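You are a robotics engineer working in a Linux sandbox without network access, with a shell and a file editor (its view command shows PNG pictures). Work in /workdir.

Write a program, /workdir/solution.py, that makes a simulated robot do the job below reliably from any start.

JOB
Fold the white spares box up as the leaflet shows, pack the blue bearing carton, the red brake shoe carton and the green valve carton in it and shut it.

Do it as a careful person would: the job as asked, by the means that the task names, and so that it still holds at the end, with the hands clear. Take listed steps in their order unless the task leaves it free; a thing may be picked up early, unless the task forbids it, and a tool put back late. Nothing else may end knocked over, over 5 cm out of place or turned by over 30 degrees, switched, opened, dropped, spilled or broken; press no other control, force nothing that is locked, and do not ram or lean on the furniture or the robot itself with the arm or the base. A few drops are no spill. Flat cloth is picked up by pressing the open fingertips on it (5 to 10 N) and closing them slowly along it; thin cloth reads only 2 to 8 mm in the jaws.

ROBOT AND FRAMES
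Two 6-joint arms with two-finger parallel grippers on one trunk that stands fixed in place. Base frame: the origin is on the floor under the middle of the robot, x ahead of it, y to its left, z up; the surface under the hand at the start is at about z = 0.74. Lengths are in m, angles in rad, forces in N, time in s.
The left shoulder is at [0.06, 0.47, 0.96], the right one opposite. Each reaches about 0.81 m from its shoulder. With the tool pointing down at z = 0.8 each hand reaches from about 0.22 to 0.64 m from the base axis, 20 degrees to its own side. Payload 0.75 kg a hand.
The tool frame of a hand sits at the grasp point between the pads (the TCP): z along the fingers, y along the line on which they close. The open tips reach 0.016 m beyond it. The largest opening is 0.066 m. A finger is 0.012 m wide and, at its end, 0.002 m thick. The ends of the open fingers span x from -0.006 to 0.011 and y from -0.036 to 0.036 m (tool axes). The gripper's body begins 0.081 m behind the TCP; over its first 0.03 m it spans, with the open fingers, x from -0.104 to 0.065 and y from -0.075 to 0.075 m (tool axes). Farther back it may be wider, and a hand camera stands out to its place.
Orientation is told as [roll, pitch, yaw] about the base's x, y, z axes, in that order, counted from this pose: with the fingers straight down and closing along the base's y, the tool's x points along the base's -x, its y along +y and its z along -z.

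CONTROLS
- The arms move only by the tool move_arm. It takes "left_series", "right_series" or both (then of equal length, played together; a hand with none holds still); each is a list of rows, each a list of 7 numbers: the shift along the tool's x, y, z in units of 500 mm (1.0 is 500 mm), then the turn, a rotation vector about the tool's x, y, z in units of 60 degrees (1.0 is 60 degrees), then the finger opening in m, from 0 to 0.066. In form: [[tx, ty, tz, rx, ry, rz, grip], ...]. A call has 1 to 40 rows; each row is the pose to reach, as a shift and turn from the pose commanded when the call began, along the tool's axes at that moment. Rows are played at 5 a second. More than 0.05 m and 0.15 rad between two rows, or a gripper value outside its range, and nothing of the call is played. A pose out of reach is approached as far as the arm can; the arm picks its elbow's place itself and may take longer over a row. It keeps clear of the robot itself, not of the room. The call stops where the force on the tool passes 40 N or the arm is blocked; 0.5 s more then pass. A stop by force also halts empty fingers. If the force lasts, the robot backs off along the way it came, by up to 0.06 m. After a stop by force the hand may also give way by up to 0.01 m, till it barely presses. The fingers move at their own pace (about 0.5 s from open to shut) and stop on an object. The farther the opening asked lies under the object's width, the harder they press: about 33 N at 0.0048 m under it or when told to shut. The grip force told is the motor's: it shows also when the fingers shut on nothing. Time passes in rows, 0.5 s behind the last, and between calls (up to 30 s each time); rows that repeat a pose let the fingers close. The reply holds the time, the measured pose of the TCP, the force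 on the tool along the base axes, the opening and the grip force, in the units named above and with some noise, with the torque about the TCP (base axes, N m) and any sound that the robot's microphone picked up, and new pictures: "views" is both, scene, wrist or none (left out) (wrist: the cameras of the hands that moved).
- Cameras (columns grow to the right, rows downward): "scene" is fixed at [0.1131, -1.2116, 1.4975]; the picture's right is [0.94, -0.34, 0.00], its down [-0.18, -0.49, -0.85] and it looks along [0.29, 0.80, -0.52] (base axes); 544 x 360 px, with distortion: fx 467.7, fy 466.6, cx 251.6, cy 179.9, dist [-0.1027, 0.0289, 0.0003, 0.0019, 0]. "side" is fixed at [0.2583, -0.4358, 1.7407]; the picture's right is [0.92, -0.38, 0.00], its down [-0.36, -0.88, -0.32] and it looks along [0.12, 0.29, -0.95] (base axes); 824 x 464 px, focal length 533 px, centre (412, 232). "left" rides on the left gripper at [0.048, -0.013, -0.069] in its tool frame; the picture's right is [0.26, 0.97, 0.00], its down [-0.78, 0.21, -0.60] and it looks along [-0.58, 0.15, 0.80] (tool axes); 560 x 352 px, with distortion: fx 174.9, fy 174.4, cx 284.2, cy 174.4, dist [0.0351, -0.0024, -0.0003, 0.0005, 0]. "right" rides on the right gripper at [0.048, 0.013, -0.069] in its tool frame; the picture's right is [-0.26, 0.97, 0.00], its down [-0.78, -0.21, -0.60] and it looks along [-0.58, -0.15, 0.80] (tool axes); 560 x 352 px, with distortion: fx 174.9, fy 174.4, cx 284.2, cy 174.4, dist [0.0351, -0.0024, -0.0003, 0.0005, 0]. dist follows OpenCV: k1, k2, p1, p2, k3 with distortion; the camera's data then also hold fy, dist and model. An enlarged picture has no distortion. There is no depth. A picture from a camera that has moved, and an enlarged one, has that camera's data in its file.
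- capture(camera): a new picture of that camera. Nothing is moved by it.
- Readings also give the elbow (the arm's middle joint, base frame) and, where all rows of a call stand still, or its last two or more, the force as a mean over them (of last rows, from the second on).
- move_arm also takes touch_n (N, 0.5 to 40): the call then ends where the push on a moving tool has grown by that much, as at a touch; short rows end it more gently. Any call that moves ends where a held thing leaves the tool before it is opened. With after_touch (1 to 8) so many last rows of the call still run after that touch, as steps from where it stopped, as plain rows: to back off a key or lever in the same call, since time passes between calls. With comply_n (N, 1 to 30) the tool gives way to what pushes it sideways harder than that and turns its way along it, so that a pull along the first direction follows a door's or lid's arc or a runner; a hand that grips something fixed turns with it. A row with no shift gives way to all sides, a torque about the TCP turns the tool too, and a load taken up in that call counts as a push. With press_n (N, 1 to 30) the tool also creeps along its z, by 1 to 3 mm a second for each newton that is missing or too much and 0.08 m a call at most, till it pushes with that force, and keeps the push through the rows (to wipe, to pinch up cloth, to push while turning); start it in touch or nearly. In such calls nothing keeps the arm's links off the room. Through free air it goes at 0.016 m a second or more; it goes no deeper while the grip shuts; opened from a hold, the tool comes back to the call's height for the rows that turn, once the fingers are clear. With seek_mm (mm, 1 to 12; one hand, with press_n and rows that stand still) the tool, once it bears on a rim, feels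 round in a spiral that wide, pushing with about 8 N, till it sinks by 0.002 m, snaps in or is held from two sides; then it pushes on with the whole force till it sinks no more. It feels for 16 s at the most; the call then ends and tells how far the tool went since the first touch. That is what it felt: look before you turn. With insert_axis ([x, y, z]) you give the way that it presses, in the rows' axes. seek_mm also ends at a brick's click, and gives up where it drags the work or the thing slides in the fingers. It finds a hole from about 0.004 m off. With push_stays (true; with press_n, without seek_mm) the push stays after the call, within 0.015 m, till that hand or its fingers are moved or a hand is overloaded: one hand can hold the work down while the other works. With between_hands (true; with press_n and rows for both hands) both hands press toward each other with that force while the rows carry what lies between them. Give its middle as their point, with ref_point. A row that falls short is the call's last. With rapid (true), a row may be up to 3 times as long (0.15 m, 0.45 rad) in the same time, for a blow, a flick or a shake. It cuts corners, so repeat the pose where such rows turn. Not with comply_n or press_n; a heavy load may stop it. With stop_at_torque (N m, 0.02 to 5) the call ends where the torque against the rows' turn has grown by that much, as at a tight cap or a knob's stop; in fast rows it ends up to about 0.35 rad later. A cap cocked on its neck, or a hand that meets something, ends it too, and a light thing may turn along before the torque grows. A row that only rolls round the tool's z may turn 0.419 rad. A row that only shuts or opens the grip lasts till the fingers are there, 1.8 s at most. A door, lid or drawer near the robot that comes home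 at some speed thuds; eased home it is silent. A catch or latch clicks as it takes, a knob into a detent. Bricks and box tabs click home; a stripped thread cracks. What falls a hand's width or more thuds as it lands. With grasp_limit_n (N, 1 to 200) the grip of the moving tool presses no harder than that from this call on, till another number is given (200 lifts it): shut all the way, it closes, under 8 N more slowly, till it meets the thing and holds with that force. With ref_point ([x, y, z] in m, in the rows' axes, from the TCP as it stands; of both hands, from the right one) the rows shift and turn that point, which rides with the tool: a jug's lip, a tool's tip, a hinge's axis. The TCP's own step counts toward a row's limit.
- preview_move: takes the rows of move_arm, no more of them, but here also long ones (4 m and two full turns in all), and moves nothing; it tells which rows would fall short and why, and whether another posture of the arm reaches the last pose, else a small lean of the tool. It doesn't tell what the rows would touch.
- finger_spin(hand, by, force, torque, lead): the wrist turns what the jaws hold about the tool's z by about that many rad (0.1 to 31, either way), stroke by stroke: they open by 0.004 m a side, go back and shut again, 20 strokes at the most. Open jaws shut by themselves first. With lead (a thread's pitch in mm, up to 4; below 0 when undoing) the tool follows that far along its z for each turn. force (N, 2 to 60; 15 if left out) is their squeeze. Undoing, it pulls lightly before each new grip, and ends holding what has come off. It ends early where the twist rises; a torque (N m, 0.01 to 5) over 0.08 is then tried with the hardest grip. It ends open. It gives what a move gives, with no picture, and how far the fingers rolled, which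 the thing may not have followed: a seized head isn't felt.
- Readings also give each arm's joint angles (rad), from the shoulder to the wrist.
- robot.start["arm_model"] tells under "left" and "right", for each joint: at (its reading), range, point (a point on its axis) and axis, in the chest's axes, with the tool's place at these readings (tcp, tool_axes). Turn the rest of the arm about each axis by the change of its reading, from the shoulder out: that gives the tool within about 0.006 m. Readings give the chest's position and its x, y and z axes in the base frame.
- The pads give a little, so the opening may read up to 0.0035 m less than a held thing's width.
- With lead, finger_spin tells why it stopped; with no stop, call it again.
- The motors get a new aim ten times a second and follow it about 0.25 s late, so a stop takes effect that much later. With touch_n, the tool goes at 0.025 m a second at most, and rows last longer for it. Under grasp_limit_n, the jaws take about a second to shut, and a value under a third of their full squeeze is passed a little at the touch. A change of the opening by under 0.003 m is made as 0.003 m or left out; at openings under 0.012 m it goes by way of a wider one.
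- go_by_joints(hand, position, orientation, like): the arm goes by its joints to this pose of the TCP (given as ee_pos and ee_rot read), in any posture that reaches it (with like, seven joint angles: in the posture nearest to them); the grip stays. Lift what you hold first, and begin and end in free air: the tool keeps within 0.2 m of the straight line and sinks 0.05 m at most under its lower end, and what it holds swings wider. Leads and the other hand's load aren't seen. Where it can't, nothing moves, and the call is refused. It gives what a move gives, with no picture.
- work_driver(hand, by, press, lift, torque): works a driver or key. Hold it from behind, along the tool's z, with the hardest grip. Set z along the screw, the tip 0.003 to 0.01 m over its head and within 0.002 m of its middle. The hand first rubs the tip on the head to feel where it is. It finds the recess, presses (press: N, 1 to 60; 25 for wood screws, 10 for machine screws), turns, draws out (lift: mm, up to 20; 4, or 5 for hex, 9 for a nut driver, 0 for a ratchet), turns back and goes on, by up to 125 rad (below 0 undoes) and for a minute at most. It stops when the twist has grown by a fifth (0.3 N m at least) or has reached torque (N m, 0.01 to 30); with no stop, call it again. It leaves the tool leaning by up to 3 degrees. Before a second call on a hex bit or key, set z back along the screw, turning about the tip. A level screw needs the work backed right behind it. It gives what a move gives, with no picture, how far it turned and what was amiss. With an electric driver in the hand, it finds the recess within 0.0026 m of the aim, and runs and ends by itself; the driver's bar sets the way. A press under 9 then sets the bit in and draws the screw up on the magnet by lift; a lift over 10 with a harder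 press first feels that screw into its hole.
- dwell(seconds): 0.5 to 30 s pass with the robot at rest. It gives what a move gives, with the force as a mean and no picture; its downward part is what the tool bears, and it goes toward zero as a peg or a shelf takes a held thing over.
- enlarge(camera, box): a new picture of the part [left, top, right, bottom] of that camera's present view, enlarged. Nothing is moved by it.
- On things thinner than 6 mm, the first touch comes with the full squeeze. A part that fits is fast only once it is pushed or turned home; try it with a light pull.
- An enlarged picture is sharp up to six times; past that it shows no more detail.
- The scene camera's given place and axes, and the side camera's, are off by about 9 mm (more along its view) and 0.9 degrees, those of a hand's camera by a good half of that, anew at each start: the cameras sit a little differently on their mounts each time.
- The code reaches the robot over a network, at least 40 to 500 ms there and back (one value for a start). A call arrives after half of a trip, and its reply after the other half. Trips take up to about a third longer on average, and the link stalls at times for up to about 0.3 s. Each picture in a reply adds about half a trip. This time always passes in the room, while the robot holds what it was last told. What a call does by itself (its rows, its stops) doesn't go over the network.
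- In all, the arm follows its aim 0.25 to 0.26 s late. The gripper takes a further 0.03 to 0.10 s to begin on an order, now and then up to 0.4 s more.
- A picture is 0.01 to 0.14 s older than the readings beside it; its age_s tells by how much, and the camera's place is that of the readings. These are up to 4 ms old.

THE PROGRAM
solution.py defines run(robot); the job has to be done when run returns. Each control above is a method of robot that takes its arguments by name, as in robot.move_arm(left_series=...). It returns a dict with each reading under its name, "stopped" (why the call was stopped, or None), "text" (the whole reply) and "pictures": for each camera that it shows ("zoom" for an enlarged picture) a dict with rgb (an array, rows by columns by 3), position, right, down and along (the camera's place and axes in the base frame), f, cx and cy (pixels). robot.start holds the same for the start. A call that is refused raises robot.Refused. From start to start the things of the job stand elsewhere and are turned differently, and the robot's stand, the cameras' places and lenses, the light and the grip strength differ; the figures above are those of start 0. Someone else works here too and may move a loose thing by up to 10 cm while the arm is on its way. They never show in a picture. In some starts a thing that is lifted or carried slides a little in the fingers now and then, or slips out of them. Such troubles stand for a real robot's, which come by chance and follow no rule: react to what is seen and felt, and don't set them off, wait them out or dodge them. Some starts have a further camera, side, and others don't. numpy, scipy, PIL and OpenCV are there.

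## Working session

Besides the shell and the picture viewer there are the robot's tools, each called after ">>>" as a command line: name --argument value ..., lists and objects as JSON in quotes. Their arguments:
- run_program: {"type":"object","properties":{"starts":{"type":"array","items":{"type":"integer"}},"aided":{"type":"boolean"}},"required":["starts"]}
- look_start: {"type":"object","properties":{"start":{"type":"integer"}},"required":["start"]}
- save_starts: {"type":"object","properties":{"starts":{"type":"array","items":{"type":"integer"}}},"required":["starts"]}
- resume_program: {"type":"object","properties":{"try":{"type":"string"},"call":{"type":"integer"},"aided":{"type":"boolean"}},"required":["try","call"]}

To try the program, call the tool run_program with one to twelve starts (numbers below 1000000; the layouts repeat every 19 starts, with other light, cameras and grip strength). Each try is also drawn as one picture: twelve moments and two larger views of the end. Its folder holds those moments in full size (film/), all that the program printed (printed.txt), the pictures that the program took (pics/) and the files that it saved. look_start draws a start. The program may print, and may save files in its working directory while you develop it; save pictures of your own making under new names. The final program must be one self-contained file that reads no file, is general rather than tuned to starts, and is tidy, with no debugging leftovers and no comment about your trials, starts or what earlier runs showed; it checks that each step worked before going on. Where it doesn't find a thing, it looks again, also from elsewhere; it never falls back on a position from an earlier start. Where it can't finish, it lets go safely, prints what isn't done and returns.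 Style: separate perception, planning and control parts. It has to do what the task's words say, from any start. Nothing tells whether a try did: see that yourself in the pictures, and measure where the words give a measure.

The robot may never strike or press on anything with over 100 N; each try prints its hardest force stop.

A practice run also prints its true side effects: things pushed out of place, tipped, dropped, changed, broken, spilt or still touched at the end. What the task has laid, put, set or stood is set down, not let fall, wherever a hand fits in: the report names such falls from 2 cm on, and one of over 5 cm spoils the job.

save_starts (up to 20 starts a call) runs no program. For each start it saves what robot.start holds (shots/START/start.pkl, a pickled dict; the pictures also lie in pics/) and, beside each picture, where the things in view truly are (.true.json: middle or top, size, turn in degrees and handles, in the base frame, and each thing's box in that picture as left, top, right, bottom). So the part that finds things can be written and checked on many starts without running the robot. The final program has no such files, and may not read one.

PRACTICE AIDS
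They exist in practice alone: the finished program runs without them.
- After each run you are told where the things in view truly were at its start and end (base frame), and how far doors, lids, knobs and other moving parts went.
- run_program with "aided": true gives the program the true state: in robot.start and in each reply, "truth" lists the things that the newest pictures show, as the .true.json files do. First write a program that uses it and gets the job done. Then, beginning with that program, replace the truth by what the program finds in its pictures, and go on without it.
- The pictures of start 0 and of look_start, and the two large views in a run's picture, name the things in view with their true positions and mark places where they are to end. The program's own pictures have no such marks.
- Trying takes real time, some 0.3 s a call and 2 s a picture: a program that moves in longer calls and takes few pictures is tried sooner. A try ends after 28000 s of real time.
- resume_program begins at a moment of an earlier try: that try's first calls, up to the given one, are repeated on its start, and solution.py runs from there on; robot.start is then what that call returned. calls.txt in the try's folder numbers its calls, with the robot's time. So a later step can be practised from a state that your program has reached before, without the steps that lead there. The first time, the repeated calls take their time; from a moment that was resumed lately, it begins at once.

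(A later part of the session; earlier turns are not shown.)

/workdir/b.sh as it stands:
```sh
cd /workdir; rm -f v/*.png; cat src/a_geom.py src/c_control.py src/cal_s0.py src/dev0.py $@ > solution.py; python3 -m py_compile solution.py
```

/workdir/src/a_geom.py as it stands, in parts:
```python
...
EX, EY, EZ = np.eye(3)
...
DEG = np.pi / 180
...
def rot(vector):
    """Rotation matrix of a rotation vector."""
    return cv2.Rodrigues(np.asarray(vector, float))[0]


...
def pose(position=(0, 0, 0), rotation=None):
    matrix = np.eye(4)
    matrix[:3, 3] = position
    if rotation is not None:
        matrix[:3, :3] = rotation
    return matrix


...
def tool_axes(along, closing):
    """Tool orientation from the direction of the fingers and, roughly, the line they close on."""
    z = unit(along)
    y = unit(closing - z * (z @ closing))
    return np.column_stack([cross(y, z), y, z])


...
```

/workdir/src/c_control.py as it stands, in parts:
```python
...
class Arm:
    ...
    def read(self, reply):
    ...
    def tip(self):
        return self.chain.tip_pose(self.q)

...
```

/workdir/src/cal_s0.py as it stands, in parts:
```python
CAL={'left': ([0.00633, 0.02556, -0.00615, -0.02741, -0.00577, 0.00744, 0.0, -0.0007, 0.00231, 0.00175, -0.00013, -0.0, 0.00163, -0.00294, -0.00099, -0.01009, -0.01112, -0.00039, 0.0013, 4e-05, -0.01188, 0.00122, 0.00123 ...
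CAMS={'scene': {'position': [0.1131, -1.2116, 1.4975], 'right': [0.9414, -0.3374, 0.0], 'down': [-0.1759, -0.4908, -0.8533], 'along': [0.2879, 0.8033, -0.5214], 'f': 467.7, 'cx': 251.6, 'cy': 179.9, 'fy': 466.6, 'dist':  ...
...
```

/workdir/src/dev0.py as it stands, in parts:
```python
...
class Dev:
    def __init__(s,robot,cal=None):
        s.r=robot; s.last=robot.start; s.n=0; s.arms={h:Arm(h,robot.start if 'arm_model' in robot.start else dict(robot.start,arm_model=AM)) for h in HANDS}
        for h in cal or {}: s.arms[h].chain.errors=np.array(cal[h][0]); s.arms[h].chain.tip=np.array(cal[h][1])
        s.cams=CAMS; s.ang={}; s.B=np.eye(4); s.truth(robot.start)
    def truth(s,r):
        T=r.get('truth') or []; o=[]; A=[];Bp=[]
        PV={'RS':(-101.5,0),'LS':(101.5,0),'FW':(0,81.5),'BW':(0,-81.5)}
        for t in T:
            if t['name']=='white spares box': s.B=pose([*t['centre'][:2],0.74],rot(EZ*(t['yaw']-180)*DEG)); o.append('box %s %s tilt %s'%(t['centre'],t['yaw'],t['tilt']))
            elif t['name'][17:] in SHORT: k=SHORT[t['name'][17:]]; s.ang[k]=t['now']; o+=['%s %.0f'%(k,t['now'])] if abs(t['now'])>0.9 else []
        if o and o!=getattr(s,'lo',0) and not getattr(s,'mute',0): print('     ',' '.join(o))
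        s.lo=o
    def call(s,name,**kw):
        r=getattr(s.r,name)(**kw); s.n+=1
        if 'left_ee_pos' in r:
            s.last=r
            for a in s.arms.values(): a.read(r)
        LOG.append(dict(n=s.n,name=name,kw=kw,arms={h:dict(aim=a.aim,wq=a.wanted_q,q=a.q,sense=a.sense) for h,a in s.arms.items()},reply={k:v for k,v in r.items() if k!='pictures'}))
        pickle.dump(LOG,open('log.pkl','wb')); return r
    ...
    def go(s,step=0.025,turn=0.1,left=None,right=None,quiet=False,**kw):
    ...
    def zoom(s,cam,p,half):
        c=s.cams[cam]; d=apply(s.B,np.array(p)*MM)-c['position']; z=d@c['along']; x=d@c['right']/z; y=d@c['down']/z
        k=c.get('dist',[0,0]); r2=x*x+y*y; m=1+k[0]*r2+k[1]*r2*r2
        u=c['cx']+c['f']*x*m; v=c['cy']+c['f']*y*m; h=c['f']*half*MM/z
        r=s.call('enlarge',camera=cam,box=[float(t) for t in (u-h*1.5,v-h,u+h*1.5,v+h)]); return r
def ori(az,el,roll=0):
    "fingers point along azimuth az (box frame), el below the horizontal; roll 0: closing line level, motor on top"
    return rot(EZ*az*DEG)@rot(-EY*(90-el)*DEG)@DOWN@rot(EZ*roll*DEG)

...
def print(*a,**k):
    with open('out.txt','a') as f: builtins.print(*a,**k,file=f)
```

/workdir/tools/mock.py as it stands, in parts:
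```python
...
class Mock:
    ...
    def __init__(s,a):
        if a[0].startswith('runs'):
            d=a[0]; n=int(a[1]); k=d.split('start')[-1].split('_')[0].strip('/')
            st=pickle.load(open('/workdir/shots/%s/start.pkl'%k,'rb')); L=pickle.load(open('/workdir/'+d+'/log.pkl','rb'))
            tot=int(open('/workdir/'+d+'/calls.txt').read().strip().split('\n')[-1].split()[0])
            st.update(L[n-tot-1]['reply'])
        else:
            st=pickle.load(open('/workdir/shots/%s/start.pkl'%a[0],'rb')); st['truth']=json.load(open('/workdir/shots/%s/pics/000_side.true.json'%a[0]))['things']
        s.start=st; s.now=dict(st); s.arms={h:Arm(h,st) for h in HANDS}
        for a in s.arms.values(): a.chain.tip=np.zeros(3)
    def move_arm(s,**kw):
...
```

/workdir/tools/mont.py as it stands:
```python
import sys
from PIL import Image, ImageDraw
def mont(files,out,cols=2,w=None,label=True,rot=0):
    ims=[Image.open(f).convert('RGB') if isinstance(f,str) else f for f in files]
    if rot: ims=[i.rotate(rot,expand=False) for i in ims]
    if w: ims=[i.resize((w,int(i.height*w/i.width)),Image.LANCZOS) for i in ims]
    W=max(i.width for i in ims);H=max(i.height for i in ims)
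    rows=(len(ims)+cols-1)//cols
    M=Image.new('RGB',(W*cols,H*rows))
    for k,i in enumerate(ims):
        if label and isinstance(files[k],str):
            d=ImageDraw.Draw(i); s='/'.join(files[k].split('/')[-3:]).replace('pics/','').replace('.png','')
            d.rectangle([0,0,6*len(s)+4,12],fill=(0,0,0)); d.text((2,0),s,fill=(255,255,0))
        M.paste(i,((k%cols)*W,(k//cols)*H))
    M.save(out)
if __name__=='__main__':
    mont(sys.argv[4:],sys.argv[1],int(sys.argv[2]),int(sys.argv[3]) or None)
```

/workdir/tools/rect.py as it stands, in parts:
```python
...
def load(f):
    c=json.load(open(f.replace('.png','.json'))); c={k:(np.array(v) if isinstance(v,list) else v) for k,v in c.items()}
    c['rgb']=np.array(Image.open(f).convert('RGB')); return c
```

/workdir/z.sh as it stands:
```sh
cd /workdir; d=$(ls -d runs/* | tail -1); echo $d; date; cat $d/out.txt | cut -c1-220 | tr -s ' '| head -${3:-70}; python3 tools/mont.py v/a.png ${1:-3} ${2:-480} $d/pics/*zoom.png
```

```bash
cd /workdir && sh z.sh 3 480 60
```

```text
runs/017_start0
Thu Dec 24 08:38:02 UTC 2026
 box [0.474, -0.168, 0.741] 163.0 tilt 0
1 r t4 [-93.7 -20.8 15.9] err [ 0.2 -0.8 0.8] F [-0. -0. 2.] g 0.0661
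2 r t8 [-94.6 -21.8 0.3] err [-0.6 -2. -2.7] F [-0. 1. 15.] g 0.0661
attempt 0.1
 tilt -2.15 grip 11.9 g 58.8 RS 0.2
 tilt 6.09 grip 13.2 g 58.5 RS 9.6
 tilt 12.14 grip 12.4 g 57.4 RS 16.3
 tilt -1.99 grip 0.1 g 66.1 RS 1.0
attempt 1.0
 tilt -1.93 grip 3.9 g 51.0 RS 1.8
 tilt 8.41 grip 3.0 g 50.7 RS 11.4
 tilt 16.06 grip 9.8 g 50.4 RS 19.0
 tilt -1.67 grip 0.2 g 65.8 RS 3.0
attempt 3.0
 tilt -1.94 grip 3.9 g 50.7 RS 3.0
 tilt 10.22 grip 3.7 g 50.7 RS 15.1
 tilt 20.34 grip 8.2 g 50.4 RS 24.8
 tilt 26.02 grip 8.2 g 50.4 RS 30.5
 tilt -1.64 grip 0.0 g 66.1 RS 9.6
attempt 9.6
 tilt -1.57 grip 9.1 g 50.7 RS 9.7
 tilt 12.15 grip 8.3 g 50.4 RS 23.5
 tilt 23.99 grip 12.1 g 49.8 RS 35.6
 tilt 33.93 grip 10.7 g 49.6 RS 45.5
 tilt -1.72 grip 0.1 g 65.5 RS 18.3
attempt 18.3
 tilt -1.72 grip 9.2 g 47.9 RS 18.3
 tilt 15.36 grip 13.1 g 47.3 RS 35.8
 tilt 30.03 grip 12.4 g 46.5 RS 50.8
 tilt 39.95 grip 13.2 g 45.9 RS 61.1
 tilt -1.78 grip 0.2 g 65.8 RS 27.8
attempt 27.8
 tilt -1.92 grip 11.6 g 44.0 RS 27.9
 tilt 19.83 grip 11.0 g 42.6 RS 50.5
 tilt 40.16 grip 12.2 g 41.4 RS 71.8
 tilt -1.84 grip 0.1 g 66.1 RS 34.9
 tilt -2.00 grip 0.1 g 66.1 RS 34.8
```

```bash
cd /workdir && cat tools/rect.py tools/mont.py tools/cal0.py && cat > tools/top.py <<'EOF'
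import sys,pickle,json,numpy as np,cv2
def proj(c,P):
    d=P-np.array(c['position']); z=d@np.array(c['along']); x=d@np.array(c['right'])/z; y=d@np.array(c['down'])/z
    k=c.get('dist',[0,0]); r2=x*x+y*y; m=1+k[0]*r2+k[1]*r2*r2
    return c['cx']+c['f']*x*m, c['cy']+c.get('fy',c['f'])*y*m
S=250; ims=[]
for s in range(19):
    st=pickle.load(open(f'shots/{s}/start.pkl','rb')); c=st['pictures']['side']
    xs=0.9-np.arange(int(.78*S))/S; ys=0.45-np.arange(int(1.25*S))/S
    P=np.stack(np.broadcast_arrays(xs[:,None],ys[None,:],0.74),-1); u,v=proj(c,P)
    im=cv2.remap(np.array(c['rgb'],np.uint8),u.astype('f4'),v.astype('f4'),cv2.INTER_LINEAR)[:,:,::-1].copy()
    px=lambda x,y:(int((0.45-y)*S),int((0.9-x)*S))
    cv2.rectangle(im,px(0.553,0.004),px(0.247,-0.522),(0,255,0),1); cv2.putText(im,str(s),(2,14),0,.5,(0,255,255),1)
    ims.append(im)
ims.append(ims[0]*0)
cv2.imwrite('v/a.png',np.vstack([np.hstack(ims[i:i+5]) for i in range(0,20,5)]))
EOF
python3 tools/top.py
```

```text
import numpy as np, json, cv2
from PIL import Image
def load(f):
    c=json.load(open(f.replace('.png','.json'))); c={k:(np.array(v) if isinstance(v,list) else v) for k,v in c.items()}
    c['rgb']=np.array(Image.open(f).convert('RGB')); return c
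import sys
from PIL import Image, ImageDraw
def mont(files,out,cols=2,w=None,label=True,rot=0):
    ims=[Image.open(f).convert('RGB') if isinstance(f,str) else f for f in files]
    if rot: ims=[i.rotate(rot,expand=False) for i in ims]
    if w: ims=[i.resize((w,int(i.height*w/i.width)),Image.LANCZOS) for i in ims]
    W=max(i.width for i in ims);H=max(i.height for i in ims)
    rows=(len(ims)+cols-1)//cols
    M=Image.new('RGB',(W*cols,H*rows))
    for k,i in enumerate(ims):
        if label and isinstance(files[k],str):
            d=ImageDraw.Draw(i); s='/'.join(files[k].split('/')[-3:]).replace('pics/','').replace('.png','')
            d.rectangle([0,0,6*len(s)+4,12],fill=(0,0,0)); d.text((2,0),s,fill=(255,255,0))
        M.paste(i,((k%cols)*W,(k//cols)*H))
    M.save(out)
if __name__=='__main__':
    mont(sys.argv[4:],sys.argv[1],int(sys.argv[2]),int(sys.argv[3]) or None)
import sys; sys.path.insert(0,'/workdir/tools'); sys.path.insert(0,'/workdir/src')
from rect import *
from base0 import rv,vr,rpy,unit,frame
from scipy.ndimage import map_coordinates, gaussian_filter
from scipy.optimize import least_squares
import pickle,glob
half=[(0,191.0),(38.3,191.0),(40,194.1),(71,194.1),(72.7,191.0),(95.2,191.0),(98,141.3),(98,134.5),(102.2,134.5),(104,137),(141.7,137),(151.5,117.5),(151.5,78.4),(153.5,78.4),(153.5,-78.4),(151.5,-78.4),(151.5,-117.5),(141.7,-137),(104,-137),(104,-78.4),(100.7,-81),(100.7,-134.9),(97.2,-134.9),(97.2,-140.5),(105.2,-141.8),(113.9,-147.2),(123,-157.7),(132.4,-171.8),(141.6,-189.6),(141.6,-262.7),(97.2,-280.3),(97.2,-287.7),(92,-287.7),(80.7,-332.3),(0,-332.3)]
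OUT=np.array(half[1:-1]+[(-x,y) for x,y in half[-2:0:-1]])/1000
slot=np.array([(37.3,72.8),(73.8,72.8),(73.8,77.3),(37.3,77.3)])/1000
def samples(polys,step=0.004):
    P=[];T=[]
    for poly in polys:
        for a,b in zip(poly,np.roll(poly,-1,0)):
            L=np.linalg.norm(b-a)
            if L<0.008: continue
            for t in np.linspace(0.003/L,1-0.003/L,max(1,int(L/step))): P.append(a+(b-a)*t);T.append((b-a)/L)
    z=np.zeros((len(P),1)); return np.c_[np.array(P),z],np.c_[np.array(T),z]
def proj(c,Rc,pc,P):
    d=(P-pc)@Rc; z=np.maximum(d[:,2],1e-3); x=d[:,0]/z;y=d[:,1]/z
    ok=(d[:,2]>0.01)&(x*x+y*y<4.5)
    if 'dist' in c:
        k1,k2,p1,p2,k3=c['dist']; r2=x*x+y*y; m=1+k1*r2+k2*r2*r2
        x,y=x*m+2*p1*x*y+p2*(r2+2*x*x),y*m+p1*(r2+2*y*y)+2*p2*x*y
    return np.c_[c['cx']+c['f']*x-.5,c['cy']+c.get('fy',c['f'])*y-.5],ok
def fit(c,B,yaw,init=None):
    Rb=rv([0,0,yaw]); rgb=c['rgb'].astype(float)
    sm=gaussian_filter(rgb,(1,1,0)); S=sm.sum(2); chroma=(sm[...,0]-sm[...,2])/(S+1)
    card=np.clip((0.19-chroma)/0.08,0,1); dark=S<170
    blue=gaussian_filter(rgb[...,2],0.7)
    Rc=np.c_[c['right'],c['down'],c['along']]; U,_,V=np.linalg.svd(Rc); Rc=U@V; pc=c['position'].copy()
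    if init: Rc,pc=init
    H,W=S.shape; x=np.zeros(6)
    for w in [30,25,20,14,10,7,5,3,3,2]:
        P,T=samples([OUT]+([slot,(slot*[-1,1])[::-1]] if w<=5 else [])); P=P@Rb.T+B; T=T@Rb.T
        R1,p1=rv(x[:3])@Rc,pc+x[3:]
        uv,ok=proj(c,R1,p1,P); u2,_=proj(c,R1,p1,P+T*1e-4); t=u2-uv; t/=np.linalg.norm(t,axis=1)[:,None]+1e-12
        n=np.c_[t[:,1],-t[:,0]]
        ok&=(uv[:,0]>2)&(uv[:,1]>2)&(uv[:,0]<W-3)&(uv[:,1]<H-3)
        P,uv,n=P[ok],uv[ok],n[ok]
        s=np.arange(-w-2,w+2.01,0.25); q=uv[:,None]+n[:,None]*s[None,:,None]
        g=lambda im: map_coordinates(im,[q[...,1],q[...,0]],order=1,mode='nearest')
        C=g(card);Dk=g(dark.astype(float));Bl=g(blue)
        e=(Bl[:,6:-10]-Bl[:,10:-6])*np.clip(C[:,:-16]-C[:,16:],0,0.3)/0.3*(Dk[:,:-16]<.1)*(Dk[:,16:]<.1)
        k=e.argmax(1); good=(e.max(1)>5)&(k>0)&(k<e.shape[1]-1); tgt=uv+n*s[8:-8][k][:,None]
        P,n,tgt=P[good],n[good],tgt[good]
        f=lambda x: np.r_[((proj(c,rv(x[:3])@Rc,pc+x[3:],P)[0]-tgt)*n).sum(1),x[:3]/0.06*w/5,x[3:]/0.01*w/5]
        r=least_squares(f,x,loss='cauchy',f_scale=max(0.4,w/5),x_scale=[1,1,1,.2,.2,.2]); x=r.x
    return rv(x[:3])@Rc,pc+x[3:],dict(P=P,n=n,tgt=tgt,res=np.median(abs(r.fun[:-6])))
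def draw(c,Rc,pc,B,yaw):
    im=c['rgb'].copy(); P,T=samples([OUT,slot,slot*[-1,1]]); uv,ok=proj(c,Rc,pc,P@rv([0,0,yaw]).T+B)
    for u in uv[ok]: cv2.circle(im,tuple((u*16).astype(int)),12,(255,0,0),-1,cv2.LINE_AA,4)
    return Image.fromarray(im)
def truepose(T):
    b=[t for t in T if t['name']=='white spares box'][0]
    M={'back wall':((0,-108.3),(0,-81.5)),'front wall':((0,108.2),(0,81.5)),'right side':((-128.1,0),(-101.5,0)),'lid':((0,-211.3),(0,-134.9)),'right back ear':((-128.1,-107.6),(-128.8,-78.3)),'right front ear':((-128.1,107.6),(-128.8,78.3)),'inner wall':((0,167.3),(0,141.3)),'wall top':((0,138.1),(0,134.6))}
    A=[(0,0)];Bp=[b['centre'][:2]]
    for t in T:
        if t['name'][17:] in M: A+=M[t['name'][17:]]; Bp+=[t['centre'][:2],t['pivot'][:2]]
    A=np.array(A)/1000@[1,1j];Bp=np.array(Bp)@[1,1j]
    yaw=np.angle(((Bp-Bp.mean())*np.conj(A-A.mean())).sum()); c=Bp.mean()-A.mean()*np.exp(1j*yaw)
    return np.array([c.real,c.imag,0.7427]),yaw
if __name__=='__main__':
    from mont import mont
    d=sys.argv[1]; L=pickle.load(open(d+'/log.pkl','rb')); B,yaw=truepose(L[0]['reply']['truth']); print(B,np.degrees(yaw))
    out=[];ims=[]
    for h in ('right','left'):
        fs=sorted(glob.glob(d+'/pics/*_%s.png'%h)); es=[L[0]]+[e for e in L if h+'_series' in e['kw'] and e['kw'].get('views')]
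        for f,e in zip(fs,es):
            c=load(f)
            try: Rc,pc,i=fit(c,B,yaw)
            except Exception as ex: print(ex); continue
            R_=np.c_[c['right'],c['down'],c['along']]; tcp=np.array(e['reply'][h+'_ee_pos']); t2=pc+Rc@R_.T@(tcp-c['position'])
            print(f[-13:],len(i['P']),round(i['res'],2),np.degrees(vr(Rc@R_.T)).round(1),((t2-tcp)*1000).round(1),e['reply'][h+'_joint angles'])
            out.append((h,c,e,Rc,pc,i)); ims.append(draw(c,Rc,pc,B,yaw))
    pickle.dump((L[0]['reply']['arm_model'],out),open(d+'/cal.pkl','wb')); mont(ims,'v/a.png',5,380)
```

View /workdir/v/a.png

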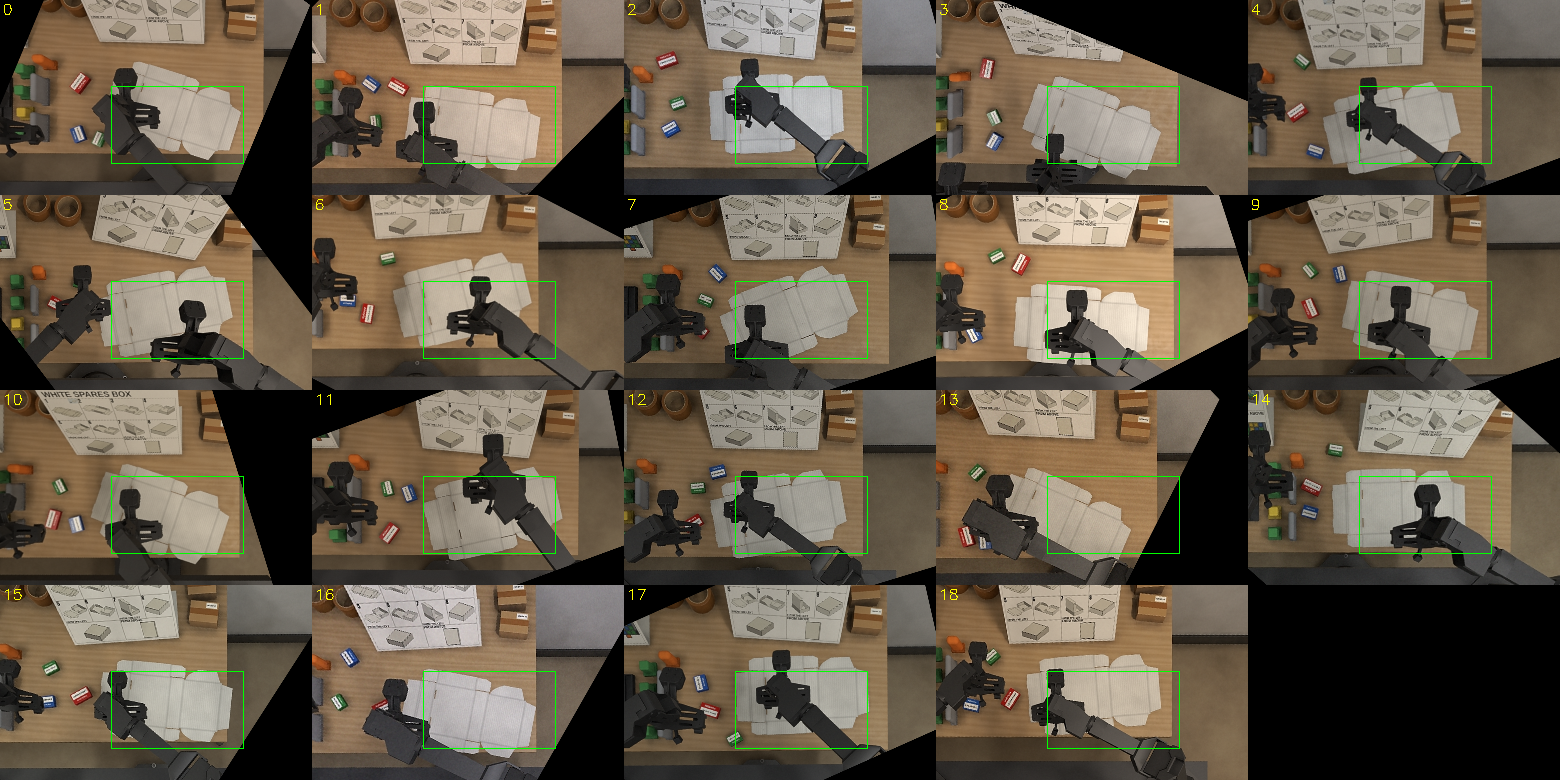

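```bash
cd /workdir && tail -3 runs/017_start0/calls.txt | cut -c1-150 && cat > tools/res.py <<'EOF'
"python3 tools/res.py runs/xxx call : writes src/res.py with the controller's state at that call"
import sys,pickle,base64
d,n=sys.argv[1],int(sys.argv[2]); L=pickle.load(open(d+'/log.pkl','rb'))
tot=int(open(d+'/calls.txt').read().strip().split('\n')[-1].split()[0]); e=L[n-tot-1]
open('/workdir/src/res.py','w').write('\nimport pickle,base64\nRES=pickle.loads(base64.b64decode(%r))\n'%base64.b64encode(pickle.dumps({k:e[k] for k in e if k not in('kw','reply')})))
EOF
python3 - <<'EOF'
import re
s=open('/workdir/src/dev0.py').read()
s=s.replace("s.cams=CAMS;","""if robot.start['time']>0:
            for h,a in s.arms.items(): e=RES['arms'][h]; a.aim=e['aim']; a.wanted_q=e['wq']; a.sense=e['sense']; a.push=e.get('push',np.zeros(3))
        s.cams=CAMS;""").replace("sense=a.sense)","sense=a.sense,push=a.push)")
open('/workdir/src/dev0.py','w').write(s)
s=open('/workdir/tools/mock.py').read()
s=s.replace("        for a in s.arms.values(): a.chain.tip=np.zeros(3)","        for h,a in s.arms.items():\n            a.chain.tip=np.zeros(3)\n            if st['time']>0: a.aim=G['RES']['arms'][h]['aim']")
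open('/workdir/tools/mock.py','w').write(s)
EOF
sed -i 's#src/cal_s0.py#src/cal_s0.py src/res.py#' b.sh
python3 tools/res.py runs/017_start0 30
cat > exp/e7.py <<'EOF'
def run(robot):
    b=Dev(robot,CAL); P=b.P
    u=-EX; Y=-20; b.mute=1
    def S(p,t,g,F=0,gc=None):
        t*=DEG; c=u*np.cos(t)+EZ*np.sin(t); R=tool_axes(-EZ*np.cos(t)+u*np.sin(t),c)
        T,_,f=P(np.array(p)+c*g*500,R,g,0,[0,0,-F]); return T,(g if gc is None else gc),f
    def W(a,g,r=30):
        T,_,f=S([-101.5-r*np.cos(a*DEG),Y,1.35+r*np.sin(a*DEG)],a-90,0); return T,g,f
    def tilt(m=''):
        a=b.arms['right']; print(m,'   tilt %.2f grip %.1f g %.1f RS %.1f'%(np.degrees(np.arcsin(a.tip[2,1])),b.last['right_grasp_force'],a.opening*1000,b.ang['RS']),b.lo[0])
    G=0.066
    b.go(right=[S([-94,Y,8],-15,G)],grasp_limit_n=200);tilt()
    b.go(right=[W(55,0.04,35),W(55,0.02,35),W(55,0.01,35),W(55,0,35),W(55,0,35)]);tilt()
    for a in (90,110,130,150):
        b.go(right=[W(x,0,35) for x in range(60,a+1,10)],views='scene');tilt('bent')
        b.go(right=[W(x,0,35) for x in range(a,a-21,-10)]+[W(x,0.05,35) for x in range(a-20,59,-10)],quiet=True);tilt('free')
        if a==90:
            b.go(right=[W(60,0,35)]*3+[W(x,0,35) for x in range(60,a+1,10)],quiet=True);b.call('dwell',seconds=25);tilt('held')
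            b.go(right=[W(x,0.05,35) for x in range(a-20,59,-10)],quiet=True);tilt('free')
        if a<150: b.go(right=[W(60,0,35)]*3,quiet=True)
    b.zoom('scene',[-100,Y,20],60)
    R=tool_axes(-EZ,u); b.fing={'right':1}
    def A(a,r=40): return P([-101.5-r*np.cos(a*DEG)-1.35*np.sin(a*DEG),Y,-1+r*np.sin(a*DEG)-1.35*np.cos(a*DEG)],R,0.03,1)
    b.go(right=[A(x) for x in range(60,151,10)]);tilt()
    for a in (160,170,180,190):
        b.go(right=[A(a)]);tilt()
    b.zoom('scene',[-100,Y,20],60)
    for a in (170,160,150,130,110):
        b.go(right=[A(a)]);tilt()
    b.go(right=[A(x) for x in range(100,49,-10)]);tilt()
    b.truth(b.call('dwell',seconds=20));tilt()
    b.zoom('scene',[-100,Y,20],60)
EOF
sed -i "s/r=s.call('enlarge',camera=cam,box=\[float(t) for t in (u-h\*1.5,v-h,u+h\*1.5,v+h)\]); return r/r=s.call('enlarge',camera=cam,box=[float(t) for t in (u-h*1.5,v-h,u+h*1.5,v+h)]); s.truth(r); return r/" src/dev0.py
sh b.sh exp/e7.py && python3 tools/mock.py runs/017_start0 30
```

```text
29 67.1 s move_arm
30 88.0 s dwell
31 88.4 s enlarge
12 r t115 [-78.7 -19.9  27.2] err [ 0.3  0.1 -1. ] F [1. 2. 4.] g 0.0
bent    tilt 40.43 grip 0.1 g 0.0 RS 34.8 box [0.502, -0.168, 0.741] 160.0 tilt 0
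free    tilt -30.07 grip 0.1 g 50.0 RS 34.8 box [0.502, -0.168, 0.741] 160.0 tilt 0

  File "/workdir/solution.py", line 313, in run
    b.go(right=[W(x,0,35) for x in range(60,a+1,10)],views='scene');tilt('bent')
  File "/workdir/solution.py", line 264, in go
    if m>0.002: raise Trouble('reach %s %s %s'%(h,m,q.round(2)))
<run_path>.Trouble: reach right 0.016206619314685967 [ 0.42  1.22  0.7   0.73  1.88 -0.86]
```

>>> resume_program --try "017_start0" --call 30 --aided true

```text
start 0: the program crashed; ended at 140 s after 11 calls; force stops 0; side effects: none; picture: runs/018_start0/film.png
truly, at the start (base frame, m): white spares box middle [0.474, -0.168, 0.741], turned 163.0 degrees; blue bearing carton middle [0.361, 0.139, 0.749], turned 21.0 degrees; white spares box inside top [0.473, -0.17, 0.743], turned 163.0 degrees; red brake shoe carton middle [0.565, 0.133, 0.749], turned 143.0 degrees; green valve carton middle [0.342, 0.055, 0.749], turned 156.0 degrees; grey hip guide middle [0.385, 0.272, 0.781], turned -90.0 degrees; white spares box right back ear middle [0.32, -0.233, 0.741], turned to 0.0 degrees (shut 90.0, open 0.0); white spares box right side middle [0.352, -0.13, 0.741], turned to 0.0 degrees (shut 90.0, open 0.0); white spares box back wall middle [0.442, -0.272, 0.741], turned to -0.0 degrees (shut 90.0, open 0.0); white spares box right lid wing middle [0.298, -0.338, 0.741], turned to 0.0 degrees (shut 90.0, open 0.0); white spares box right front ear middle [0.383, -0.028, 0.741], turned to -0.0 degrees (shut 90.0, open 0.0); white spares box lid middle [0.412, -0.37, 0.741], turned to 0.0 degrees (shut 90.0, open 0.0); green foam cell middle [0.36, 0.345, 0.768], turned -88.0 degrees; white spares box front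 wall middle [0.506, -0.065, 0.741], turned to -0.0 degrees (shut 90.0, open 0.0); grey hip guide middle [0.53, 0.272, 0.781], turned -90.0 degrees; yellow foam cell middle [0.443, 0.345, 0.762], turned -88.0 degrees
truly, at the end (base frame, m): white spares box middle [0.576, -0.191, 0.741], turned 160.0 degrees; blue bearing carton middle [0.361, 0.139, 0.749], turned 21.0 degrees; white spares box inside top [0.576, -0.192, 0.743], turned 160.0 degrees; red brake shoe carton middle [0.565, 0.133, 0.749], turned 143.0 degrees; green valve carton middle [0.342, 0.055, 0.749], turned 156.0 degrees; white spares box right side middle [0.459, -0.147, 0.753], turned to 26.6 degrees (shut 90.0, open 0.0); white spares box right back ear middle [0.421, -0.248, 0.753], turned to 0.0 degrees (shut 90.0, open 0.0); white spares box right front ear middle [0.496, -0.047, 0.753], turned to -0.0 degrees (shut 90.0, open 0.0); white spares box back wall middle [0.539, -0.292, 0.741], turned to 0.0 degrees (shut 90.0, open 0.0); white spares box front wall middle [0.614, -0.089, 0.742], turned to 0.1 degrees (shut 90.0, open 0.0); white spares box right lid wing middle [0.392, -0.352, 0.742], turned to 0.0 degrees (shut 90.0, open 0.0); white spares box wall top middle [0.624, -0.061, 0.742], turned to -0.1 degrees (shut 90.0, open 0.0); white spares box inner wall middle [0.634, -0.034, 0.742], turned to -0.1 degrees (shut 90.0, open 0.0); white spares box lid middle [0.503, -0.389, 0.741], turned to -0.0 degrees (shut 90.0, open 0.0); white spares box left side middle [0.696, -0.235, 0.742], turned to 0.1 degrees (shut 90.0, open 0.0); grey hip guide middle [0.385, 0.272, 0.781], turned -90.0 degrees
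truly, parts that move: white spares box right back ear turns from 90 (shut) to 0 (open) degrees: 0 at the start, 0 to 0.1 on the way, 0 at the end; white spares box right side turns from 90 (shut) to 0 (open) degrees: 0 at the start, 0 to 71.8 on the way, 26.6 at the end; white spares box back wall turns from 90 (shut) to 0 (open) degrees: -0 at the start, -0 to 0.2 on the way, 0 at the end; white spares box right lid wing turns from 90 (shut) to 0 (open) degrees: 0 at the start, 0 to 0 on the way, 0 at the end; white spares box right front ear turns from 90 (shut) to 0 (open) degrees: -0 at the start, -0 to -0 on the way, -0 at the end; white spares box lid turns from 90 (shut) to 0 (open) degrees: 0 at the start, -0.1 to 0 on the way, -0 at the end; white spares box front wall turns from 90 (shut) to 0 (open) degrees: -0 at the start, -0 to 0.5 on the way, 0.1 at the end; white spares box wall top turns from 90 (shut) to 0 (open) degrees: -0 at the start, -0.1 to -0 on the way, -0.1 at the end
Traceback (most recent call last):
  File "solution.py", line 313, in run
    b.go(right=[W(x,0,35) for x in range(60,a+1,10)],views='scene');tilt('bent')
    ~~~~^^^^^^^^^^^^^^^^^^^^^^^^^^^^^^^^^^^^^^^^^^^^^^^^^^^^^^^^^^^
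  File "solution.py", line 264, in go
    if m>0.002: raise Trouble('reach %s %s %s'%(h,m,q.round(2)))
                ^^^^^^^^^^^^^^^^^^^^^^^^^^^^^^^^^^^^^^^^^^^^^^^^
<run_path>.Trouble: reach right 0.04368721221857422 [ 0.38  1.22  0.28  0.57  1.96 -0.78]
```

```bash
cd /workdir && sh z.sh 3 480 60
```

```text
runs/018_start0
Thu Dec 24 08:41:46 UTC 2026
 box [0.502, -0.168, 0.741] 160.0 tilt 0 RS 35
1 r t90 [-129.1 -16.6 6.8] err [-3.2 3.4 7.3] F [-1. 2. 2.] g 0.0661
 tilt -14.99 grip 0.0 g 66.1 RS 34.8 box [0.502, -0.168, 0.741] 160.0 tilt 0
2 r t92 [-119.3 -22.2 30. ] err [ 2.3 -2.2 -0. ] F [2. 5. 0.] g 0.0025
 tilt -35.32 grip 33.2 g 2.5 RS 39.0 box [0.52, -0.176, 0.741] 160.0 tilt 0
3 r t95 [-101.7 -18.2 38.7] err [-0.2 1.8 2.3] F [-6. -8. 4.] g 0.0031
bent tilt -0.19 grip 33.2 g 3.1 RS 53.0 box [0.55, -0.182, 0.741] 160.0 tilt 0
free tilt -29.89 grip 0.1 g 50.1 RS 35.3 box [0.574, -0.19, 0.741] 160.0 tilt 0
held tilt 0.18 grip 25.3 g 0.0 RS 35.2 box [0.576, -0.191, 0.742] 160.0 tilt 0
free tilt -29.75 grip 0.0 g 49.8 RS 19.8 box [0.576, -0.191, 0.741] 160.0 tilt 0
9 r t134 [-88.9 -19.6 34.3] err [0.7 0.4 0. ] F [-11. -12. 2.] g 0.0
bent tilt 20.12 grip 25.6 g 0.0 RS 26.6 box [0.576, -0.191, 0.741] 160.0 tilt 0
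free tilt -29.88 grip 0.0 g 49.8 RS 22.6 box [0.576, -0.191, 0.741] 160.0 tilt 0Traceback (most recent call last):
  File "/workdir/tools/mont.py", line 17, in <module>
    mont(sys.argv[4:],sys.argv[1],int(sys.argv[2]),int(sys.argv[3]) or None)
    ~~~~^^^^^^^^^^^^^^^^^^^^^^^^^^^^^^^^^^^^^^^^^^^^^^^^^^^^^^^^^^^^^^^^^^^^
  File "/workdir/tools/mont.py", line 4, in mont
    ims=[Image.open(f).convert('RGB') if isinstance(f,str) else f for f in files]
         ~~~~~~~~~~^^^
    fp = builtins.open(filename, "rb")
FileNotFoundError: [Errno 2] No such file or directory: 'runs/018_start0/pics/*zoom.png'
```

View /workdir/v/a.png

```text
The path /workdir/v/a.png does not exist. Please provide a valid path.
```

```bash
cd /workdir && cat > exp/e8.py <<'EOF'
def run(robot):
    b=Dev(robot,CAL); P=b.P
    u=-EX; Y=-10; b.mute=1; G=0.066
    def S(p,t,g,F=0,gc=None):
        t*=DEG; c=u*np.cos(t)+EZ*np.sin(t); R=tool_axes(-EZ*np.cos(t)+u*np.sin(t),c)
        T,_,f=P(np.array(p)+c*g*500,R,g,0,[0,0,-F]); return T,(g if gc is None else gc),f
    def tilt(m=''):
        a=b.arms['right']; print(m,'   grip %.1f g %.1f RS %.1f'%(b.last['right_grasp_force'],a.opening*1000,b.ang['RS']),b.lo[0])
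    R=tool_axes(-EZ,u); c=[0,-50,2.7]
    b.go(right=[P([0,-50,120],R,G),P([0,-50,15],R,G)])
    b.go(right=[P(c,R,G),P(c,R,G,0,[0,0,-6])],step=0.004)
    b.B=pose([0.41,-0.175,0.74]); b.go(right=[P(c,R,G,0,[0,0,-6])],step=0.008,turn=0.04,views='scene'); tilt()
    b.go(right=[P([0,-50,25],R,G)])
    F=20; p=[-94,Y,2.7]
    b.go(right=[S([-94,Y,15],-1.2,G)])
    b.go(right=[S(p,-1.2,G),S(p,-1.2,G,F)],step=0.004)
    b.go(right=[S(p,-1.2,0.059,F,0.04)]*5,grasp_limit_n=20,quiet=True); tilt()
    for t in (12,24,36):
        b.go(right=[S(p,t,0.059-t*0.0001,F,0.04)],turn=0.06,quiet=True); tilt()
    b.go(right=[S(p,36,0.055,0,0.04),S([-94,Y,10],36,0.055,0,G),S([-94,Y,15],0,G)],grasp_limit_n=200,quiet=True); tilt('free')
    R=tool_axes([0,0.5,-0.866],u); b.fing={'right':1}
    def A(a,r=45): return P([-101.5-r*np.cos(a*DEG)-1.35*np.sin(a*DEG),Y,1.35+r*np.sin(a*DEG)-1.35*np.cos(a*DEG)],R,G,1)
    b.go(right=[P([-160,Y,20],R,G,1)])
    L=ori(-70,42,0)
    b.go(left=[P([-20,150,200],L,0.04),P([20,35,60],L,0.04),P([20,35,15],L,0.04)])
    b.go(left=[P([20,35,5],L,0.04),P([20,35,5],L,0.04,F=[0,0,-15])],step=0.004)
    a0=b.ang['RS']
    b.go(right=[P([-158,Y,3],R,G,1),A(2,50*np.cos(a0*DEG))],step=0.005); tilt()
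    for a in (10,20,30,40,50,60,75):
        b.go(right=[A(a,45)],step=0.005); tilt()
    for am in (90,90,120,150,170,185):
        b.go(right=[A(x) for x in [*range(75,am,15),am]],step=0.012);tilt('bent')
        if am==90 and b.ang.get('x'): b.truth(b.call('dwell',seconds=25))
        b.ang['x']=1
        if am in (90,170): b.zoom('scene',[-50,Y,60],110)
        b.go(right=[A(x) for x in [*range(am-15,60,-15)]]+[A(50,58)],step=0.012,quiet=True);tilt('free')
    b.truth(b.call('dwell',seconds=20));tilt()
    b.zoom('scene',[-100,Y,20],60)
EOF
sh b.sh exp/e8.py && python3 tools/mock.py
```

```text
    grip 0.0 g 40.0 RS 0.0 box [0.474, -0.168, 0.741] 163.0 tilt 0
free    grip 0.0 g 66.0 RS 0.0 box [0.474, -0.168, 0.741] 163.0 tilt 0
12 r t32 [-158.9  -10.7   24.7] err [ 1.1 -0.9  4.9] F [-0.  1.  1.] g 0.066

  File "/workdir/solution.py", line 323, in run
    b.go(left=[P([-20,150,200],L,0.04),P([20,35,60],L,0.04),P([20,35,15],L,0.04)])
  File "/workdir/solution.py", line 264, in go
    if m>0.002: raise Trouble('reach %s %s %s'%(h,m,q.round(2)))
<run_path>.Trouble: reach left 0.00973756602599753 [ 0.76  1.22  0.4   0.7   0.95 -1.  ]
```

```bash
cd /workdir && sed -i "s/s.now=dict(st);/s.now=dict(st,truth=[]);/" tools/mock.py && python3 tools/mock.py
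```

```text
1 r t4 [ -2.9 -53.1   9.3] err [-3.  -3.1 -5.7] F [-0.  1.  1.] g 0.066
2 r t7 [ -6.1 -57.   -8.8] err [ -6.1  -7.  -11.5] F [-0.  1.  1.] g 0.066
3 r t10 [ -3.6 -50.9   3.6] err [-3.6 -1.   0.9] F [-0.  1.  1.] g 0.066

  File "/workdir/solution.py", line 310, in run
    b.B=pose([0.41,-0.175,0.74]); b.go(right=[P(c,R,G,0,[0,0,-6])],step=0.008,turn=0.04,views='scene'); tilt()
  File "/workdir/solution.py", line 306, in tilt
    a=b.arms['right']; print(m,'   grip %.1f g %.1f RS %.1f'%(b.last['right_grasp_force'],a.opening*1000,b.ang['RS']),b.lo[0])
IndexError: list index out of range
```

```bash
cd /workdir && sed -i "s/        s.lo=o$/        s.lo=o or s.lo/" src/dev0.py && sh b.sh exp/e8.py && python3 tools/mock.py
```

```text
mock ok 80.2
```

>>> run_program --starts '[0]' --aided true

```text
start 0: the program crashed; ended at 34 s after 12 calls; force stops 0; side effects: none; picture: runs/019_start0/film.png
truly, at the start (base frame, m): white spares box middle [0.474, -0.168, 0.741], turned 163.0 degrees; blue bearing carton middle [0.361, 0.139, 0.749], turned 21.0 degrees; white spares box inside top [0.473, -0.17, 0.743], turned 163.0 degrees; red brake shoe carton middle [0.565, 0.133, 0.749], turned 143.0 degrees; green valve carton middle [0.342, 0.055, 0.749], turned 156.0 degrees; grey hip guide middle [0.385, 0.272, 0.781], turned -90.0 degrees; white spares box right back ear middle [0.32, -0.233, 0.741], turned to 0.0 degrees (shut 90.0, open 0.0); white spares box right side middle [0.352, -0.13, 0.741], turned to 0.0 degrees (shut 90.0, open 0.0); white spares box back wall middle [0.442, -0.272, 0.741], turned to -0.0 degrees (shut 90.0, open 0.0); white spares box right lid wing middle [0.298, -0.338, 0.741], turned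 to 0.0 degrees (shut 90.0, open 0.0); white spares box right front ear middle [0.383, -0.028, 0.741], turned to -0.0 degrees (shut 90.0, open 0.0); white spares box lid middle [0.412, -0.37, 0.741], turned to 0.0 degrees (shut 90.0, open 0.0); green foam cell middle [0.36, 0.345, 0.768], turned -88.0 degrees; white spares box front wall middle [0.506, -0.065, 0.741], turned to -0.0 degrees (shut 90.0, open 0.0); grey hip guide middle [0.53, 0.272, 0.781], turned -90.0 degrees; yellow foam cell middle [0.443, 0.345, 0.762], turned -88.0 degrees
truly, at the end (base frame, m): white spares box middle [0.453, -0.168, 0.742], turned 162.0 degrees; blue bearing carton middle [0.361, 0.139, 0.749], turned 21.0 degrees; white spares box inside top [0.453, -0.17, 0.743], turned 162.0 degrees; red brake shoe carton middle [0.565, 0.133, 0.749], turned 143.0 degrees; green valve carton middle [0.342, 0.055, 0.749], turned 156.0 degrees; white spares box right side middle [0.331, -0.129, 0.742], turned to 0.4 degrees (shut 90.0, open 0.0); white spares box right back ear middle [0.299, -0.232, 0.742], turned to 0.3 degrees (shut 90.0, open 0.0); white spares box right front ear middle [0.364, -0.027, 0.742], turned to 0.3 degrees (shut 90.0, open 0.0); white spares box back wall middle [0.42, -0.272, 0.742], turned to -0.0 degrees (shut 90.0, open 0.0); white spares box front wall middle [0.486, -0.065, 0.742], turned to 0.3 degrees (shut 90.0, open 0.0); white spares box right lid wing middle [0.276, -0.337, 0.742], turned to 0.0 degrees (shut 90.0, open 0.0); white spares box wall top middle [0.495, -0.037, 0.742], turned to -0.0 degrees (shut 90.0, open 0.0); white spares box inner wall middle [0.504, -0.009, 0.742], turned to -0.0 degrees (shut 90.0, open 0.0); white spares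 box lid middle [0.389, -0.37, 0.741], turned to 0.0 degrees (shut 90.0, open 0.0); white spares box left side middle [0.575, -0.207, 0.742], turned to 0.0 degrees (shut 90.0, open 0.0); grey hip guide middle [0.385, 0.272, 0.781], turned -90.0 degrees
truly, parts that move: white spares box right back ear turns from 90 (shut) to 0 (open) degrees: 0 at the start, 0 to 0.3 on the way, 0.3 at the end; white spares box right side turns from 90 (shut) to 0 (open) degrees: 0 at the start, 0 to 15.1 on the way, 0.4 at the end; white spares box back wall turns from 90 (shut) to 0 (open) degrees: -0 at the start, -0 to 0.1 on the way, -0 at the end; white spares box right lid wing turns from 90 (shut) to 0 (open) degrees: 0 at the start, 0 to 0 on the way, 0 at the end; white spares box right front ear turns from 90 (shut) to 0 (open) degrees: -0 at the start, -0 to 0.3 on the way, 0.3 at the end; white spares box lid turns from 90 (shut) to 0 (open) degrees: 0 at the start, -0.1 to 0 on the way, 0 at the end; white spares box front wall turns from 90 (shut) to 0 (open) degrees: -0 at the start, -0 to 0.3 on the way, 0.3 at the end; white spares box left side turns from 90 (shut) to 0 (open) degrees: 0 at the start, 0 to 0 on the way, 0 at the end
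Traceback (most recent call last):
  File "solution.py", line 323, in run
    b.go(left=[P([-20,150,200],L,0.04),P([20,35,60],L,0.04),P([20,35,15],L,0.04)])
    ~~~~^^^^^^^^^^^^^^^^^^^^^^^^^^^^^^^^^^^^^^^^^^^^^^^^^^^^^^^^^^^^^^^^^^^^^^^^^^
  File "solution.py", line 264, in go
    if m>0.002: raise Trouble('reach %s %s %s'%(h,m,q.round(2)))
                ^^^^^^^^^^^^^^^^^^^^^^^^^^^^^^^^^^^^^^^^^^^^^^^^
<run_path>.Trouble: reach left 0.017278341469318774 [ 0.8   1.22  0.44  0.72  0.9  -1.02]
```

```bash
cd /workdir && sh z.sh 3 520 70
```

```text
runs/019_start0
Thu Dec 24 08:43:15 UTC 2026
 box [0.474, -0.168, 0.741] 163.0 tilt 0
1 r t4 [ -1.8 -49.3 15.8] err [-1.8 0.7 0.7] F [1. 1. 3.] g 0.0661
2 r t7 [ -2.8 -50.4 0.5] err [-2.8 -0.4 -2.2] F [2. 2. 8.] g 0.0661
3 r t10 [ -0.2 -53. 1. ] err [-0.2 -3. -1.7] F [ 7. 2. -3.] g 0.0661
 grip 0.0 g 66.1 RS 0.1 box [0.447, -0.169, 0.741] 163.0 tilt 0
4 r t12 [ -0. -48.5 25.2] err [-0. 1.5 0.2] F [-7. -7. 2.] g 0.0661
5 r t14 [-125.2 -10.9 14.2] err [ 1.8 -0.9 -0.1] F [ 3. 9. -7.] g 0.0661
6 r t18 [-125.8 -13.2 -0.6] err [ 1.2 -3.2 -2.6] F [ 0. -1. 21.] g 0.0661
 grip 18.5 g 57.4 RS 0.9 box [0.446, -0.169, 0.741] 163.0 tilt 0
 grip 12.4 g 51.8 RS 15.1 box [0.446, -0.169, 0.741] 163.0 tilt 0
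 grip 0.1 g 38.9 RS 0.1 box [0.446, -0.169, 0.741] 163.0 tilt 0
 grip 0.0 g 37.8 RS 0.1 box [0.446, -0.169, 0.741] 163.0 tilt 0
free grip 0.0 g 66.1 RS 0.4 box [0.453, -0.168, 0.742] 162.0 tilt 0
12 r t33 [-160.4 -11. 20.2] err [-0.4 -0.6 0.5] F [ 5. 8. -7.] g 0.0661Traceback (most recent call last):
  File "/workdir/tools/mont.py", line 17, in <module>
    mont(sys.argv[4:],sys.argv[1],int(sys.argv[2]),int(sys.argv[3]) or None)
    ~~~~^^^^^^^^^^^^^^^^^^^^^^^^^^^^^^^^^^^^^^^^^^^^^^^^^^^^^^^^^^^^^^^^^^^^
  File "/workdir/tools/mont.py", line 4, in mont
    ims=[Image.open(f).convert('RGB') if isinstance(f,str) else f for f in files]
         ~~~~~~~~~~^^^
    fp = builtins.open(filename, "rb")
FileNotFoundError: [Errno 2] No such file or directory: 'runs/019_start0/pics/*zoom.png'
```

View /workdir/v/a.png

```text
The path /workdir/v/a.png does not exist. Please provide a valid path.
```

```bash
cd /workdir && python3 - <<'EOF'
s=open('exp/e8.py').read()
a=s.index("    b.go(right=[P(c,R,G),P(c,R,G,0,[0,0,-6])]"); e=s.index("    R=tool_axes([0,0.5")
s=s[:a]+"""    b.go(right=[P(c,R,G),P(c,R,G,0,[0,0,-14])],step=0.004)
    b.B=pose([0.41,-0.175,0.74],b.B[:3,:3]@rot(EZ*0.1)); b.go(right=[P(c,R,G,0,[0,0,-14])],step=0.008,turn=0.04,views='scene'); tilt()
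    b.go(right=[P([0,-50,25],R,G)],quiet=True)
    F=15; p=[-94,Y,2.7]
    for k in range(3):
        b.go(right=[S([-94,Y,15],-2.3,G)],quiet=True)
        b.go(right=[S(p,-2.3,G),S(p,-2.3,G,F)],step=0.004,quiet=True)
        b.go(right=[S(p,-2.3,0.059,F,0.05)]*5,grasp_limit_n=12,quiet=True); tilt()
        for t in (12,24):
            b.go(right=[S(p,t,0.059-t*0.0001,F,0.05)],turn=0.06,quiet=True); tilt()
        b.go(right=[S(p,t,0.057,0,0.05),S([-94,Y,10],t,0.057,0,G),S([-94,Y,15],0,G)],grasp_limit_n=200,quiet=True); tilt('free')
        if b.ang['RS']>4: break
"""+s[e:]
s=s.replace("L=ori(-70,42,0)","L=ori(-50,42,0)").replace("[20,35,","[0,45,")
open('exp/e8.py','w').write(s)
EOF
sh b.sh exp/e8.py && python3 tools/mock.py
```

```text
mock ok 107.69999999999999
```

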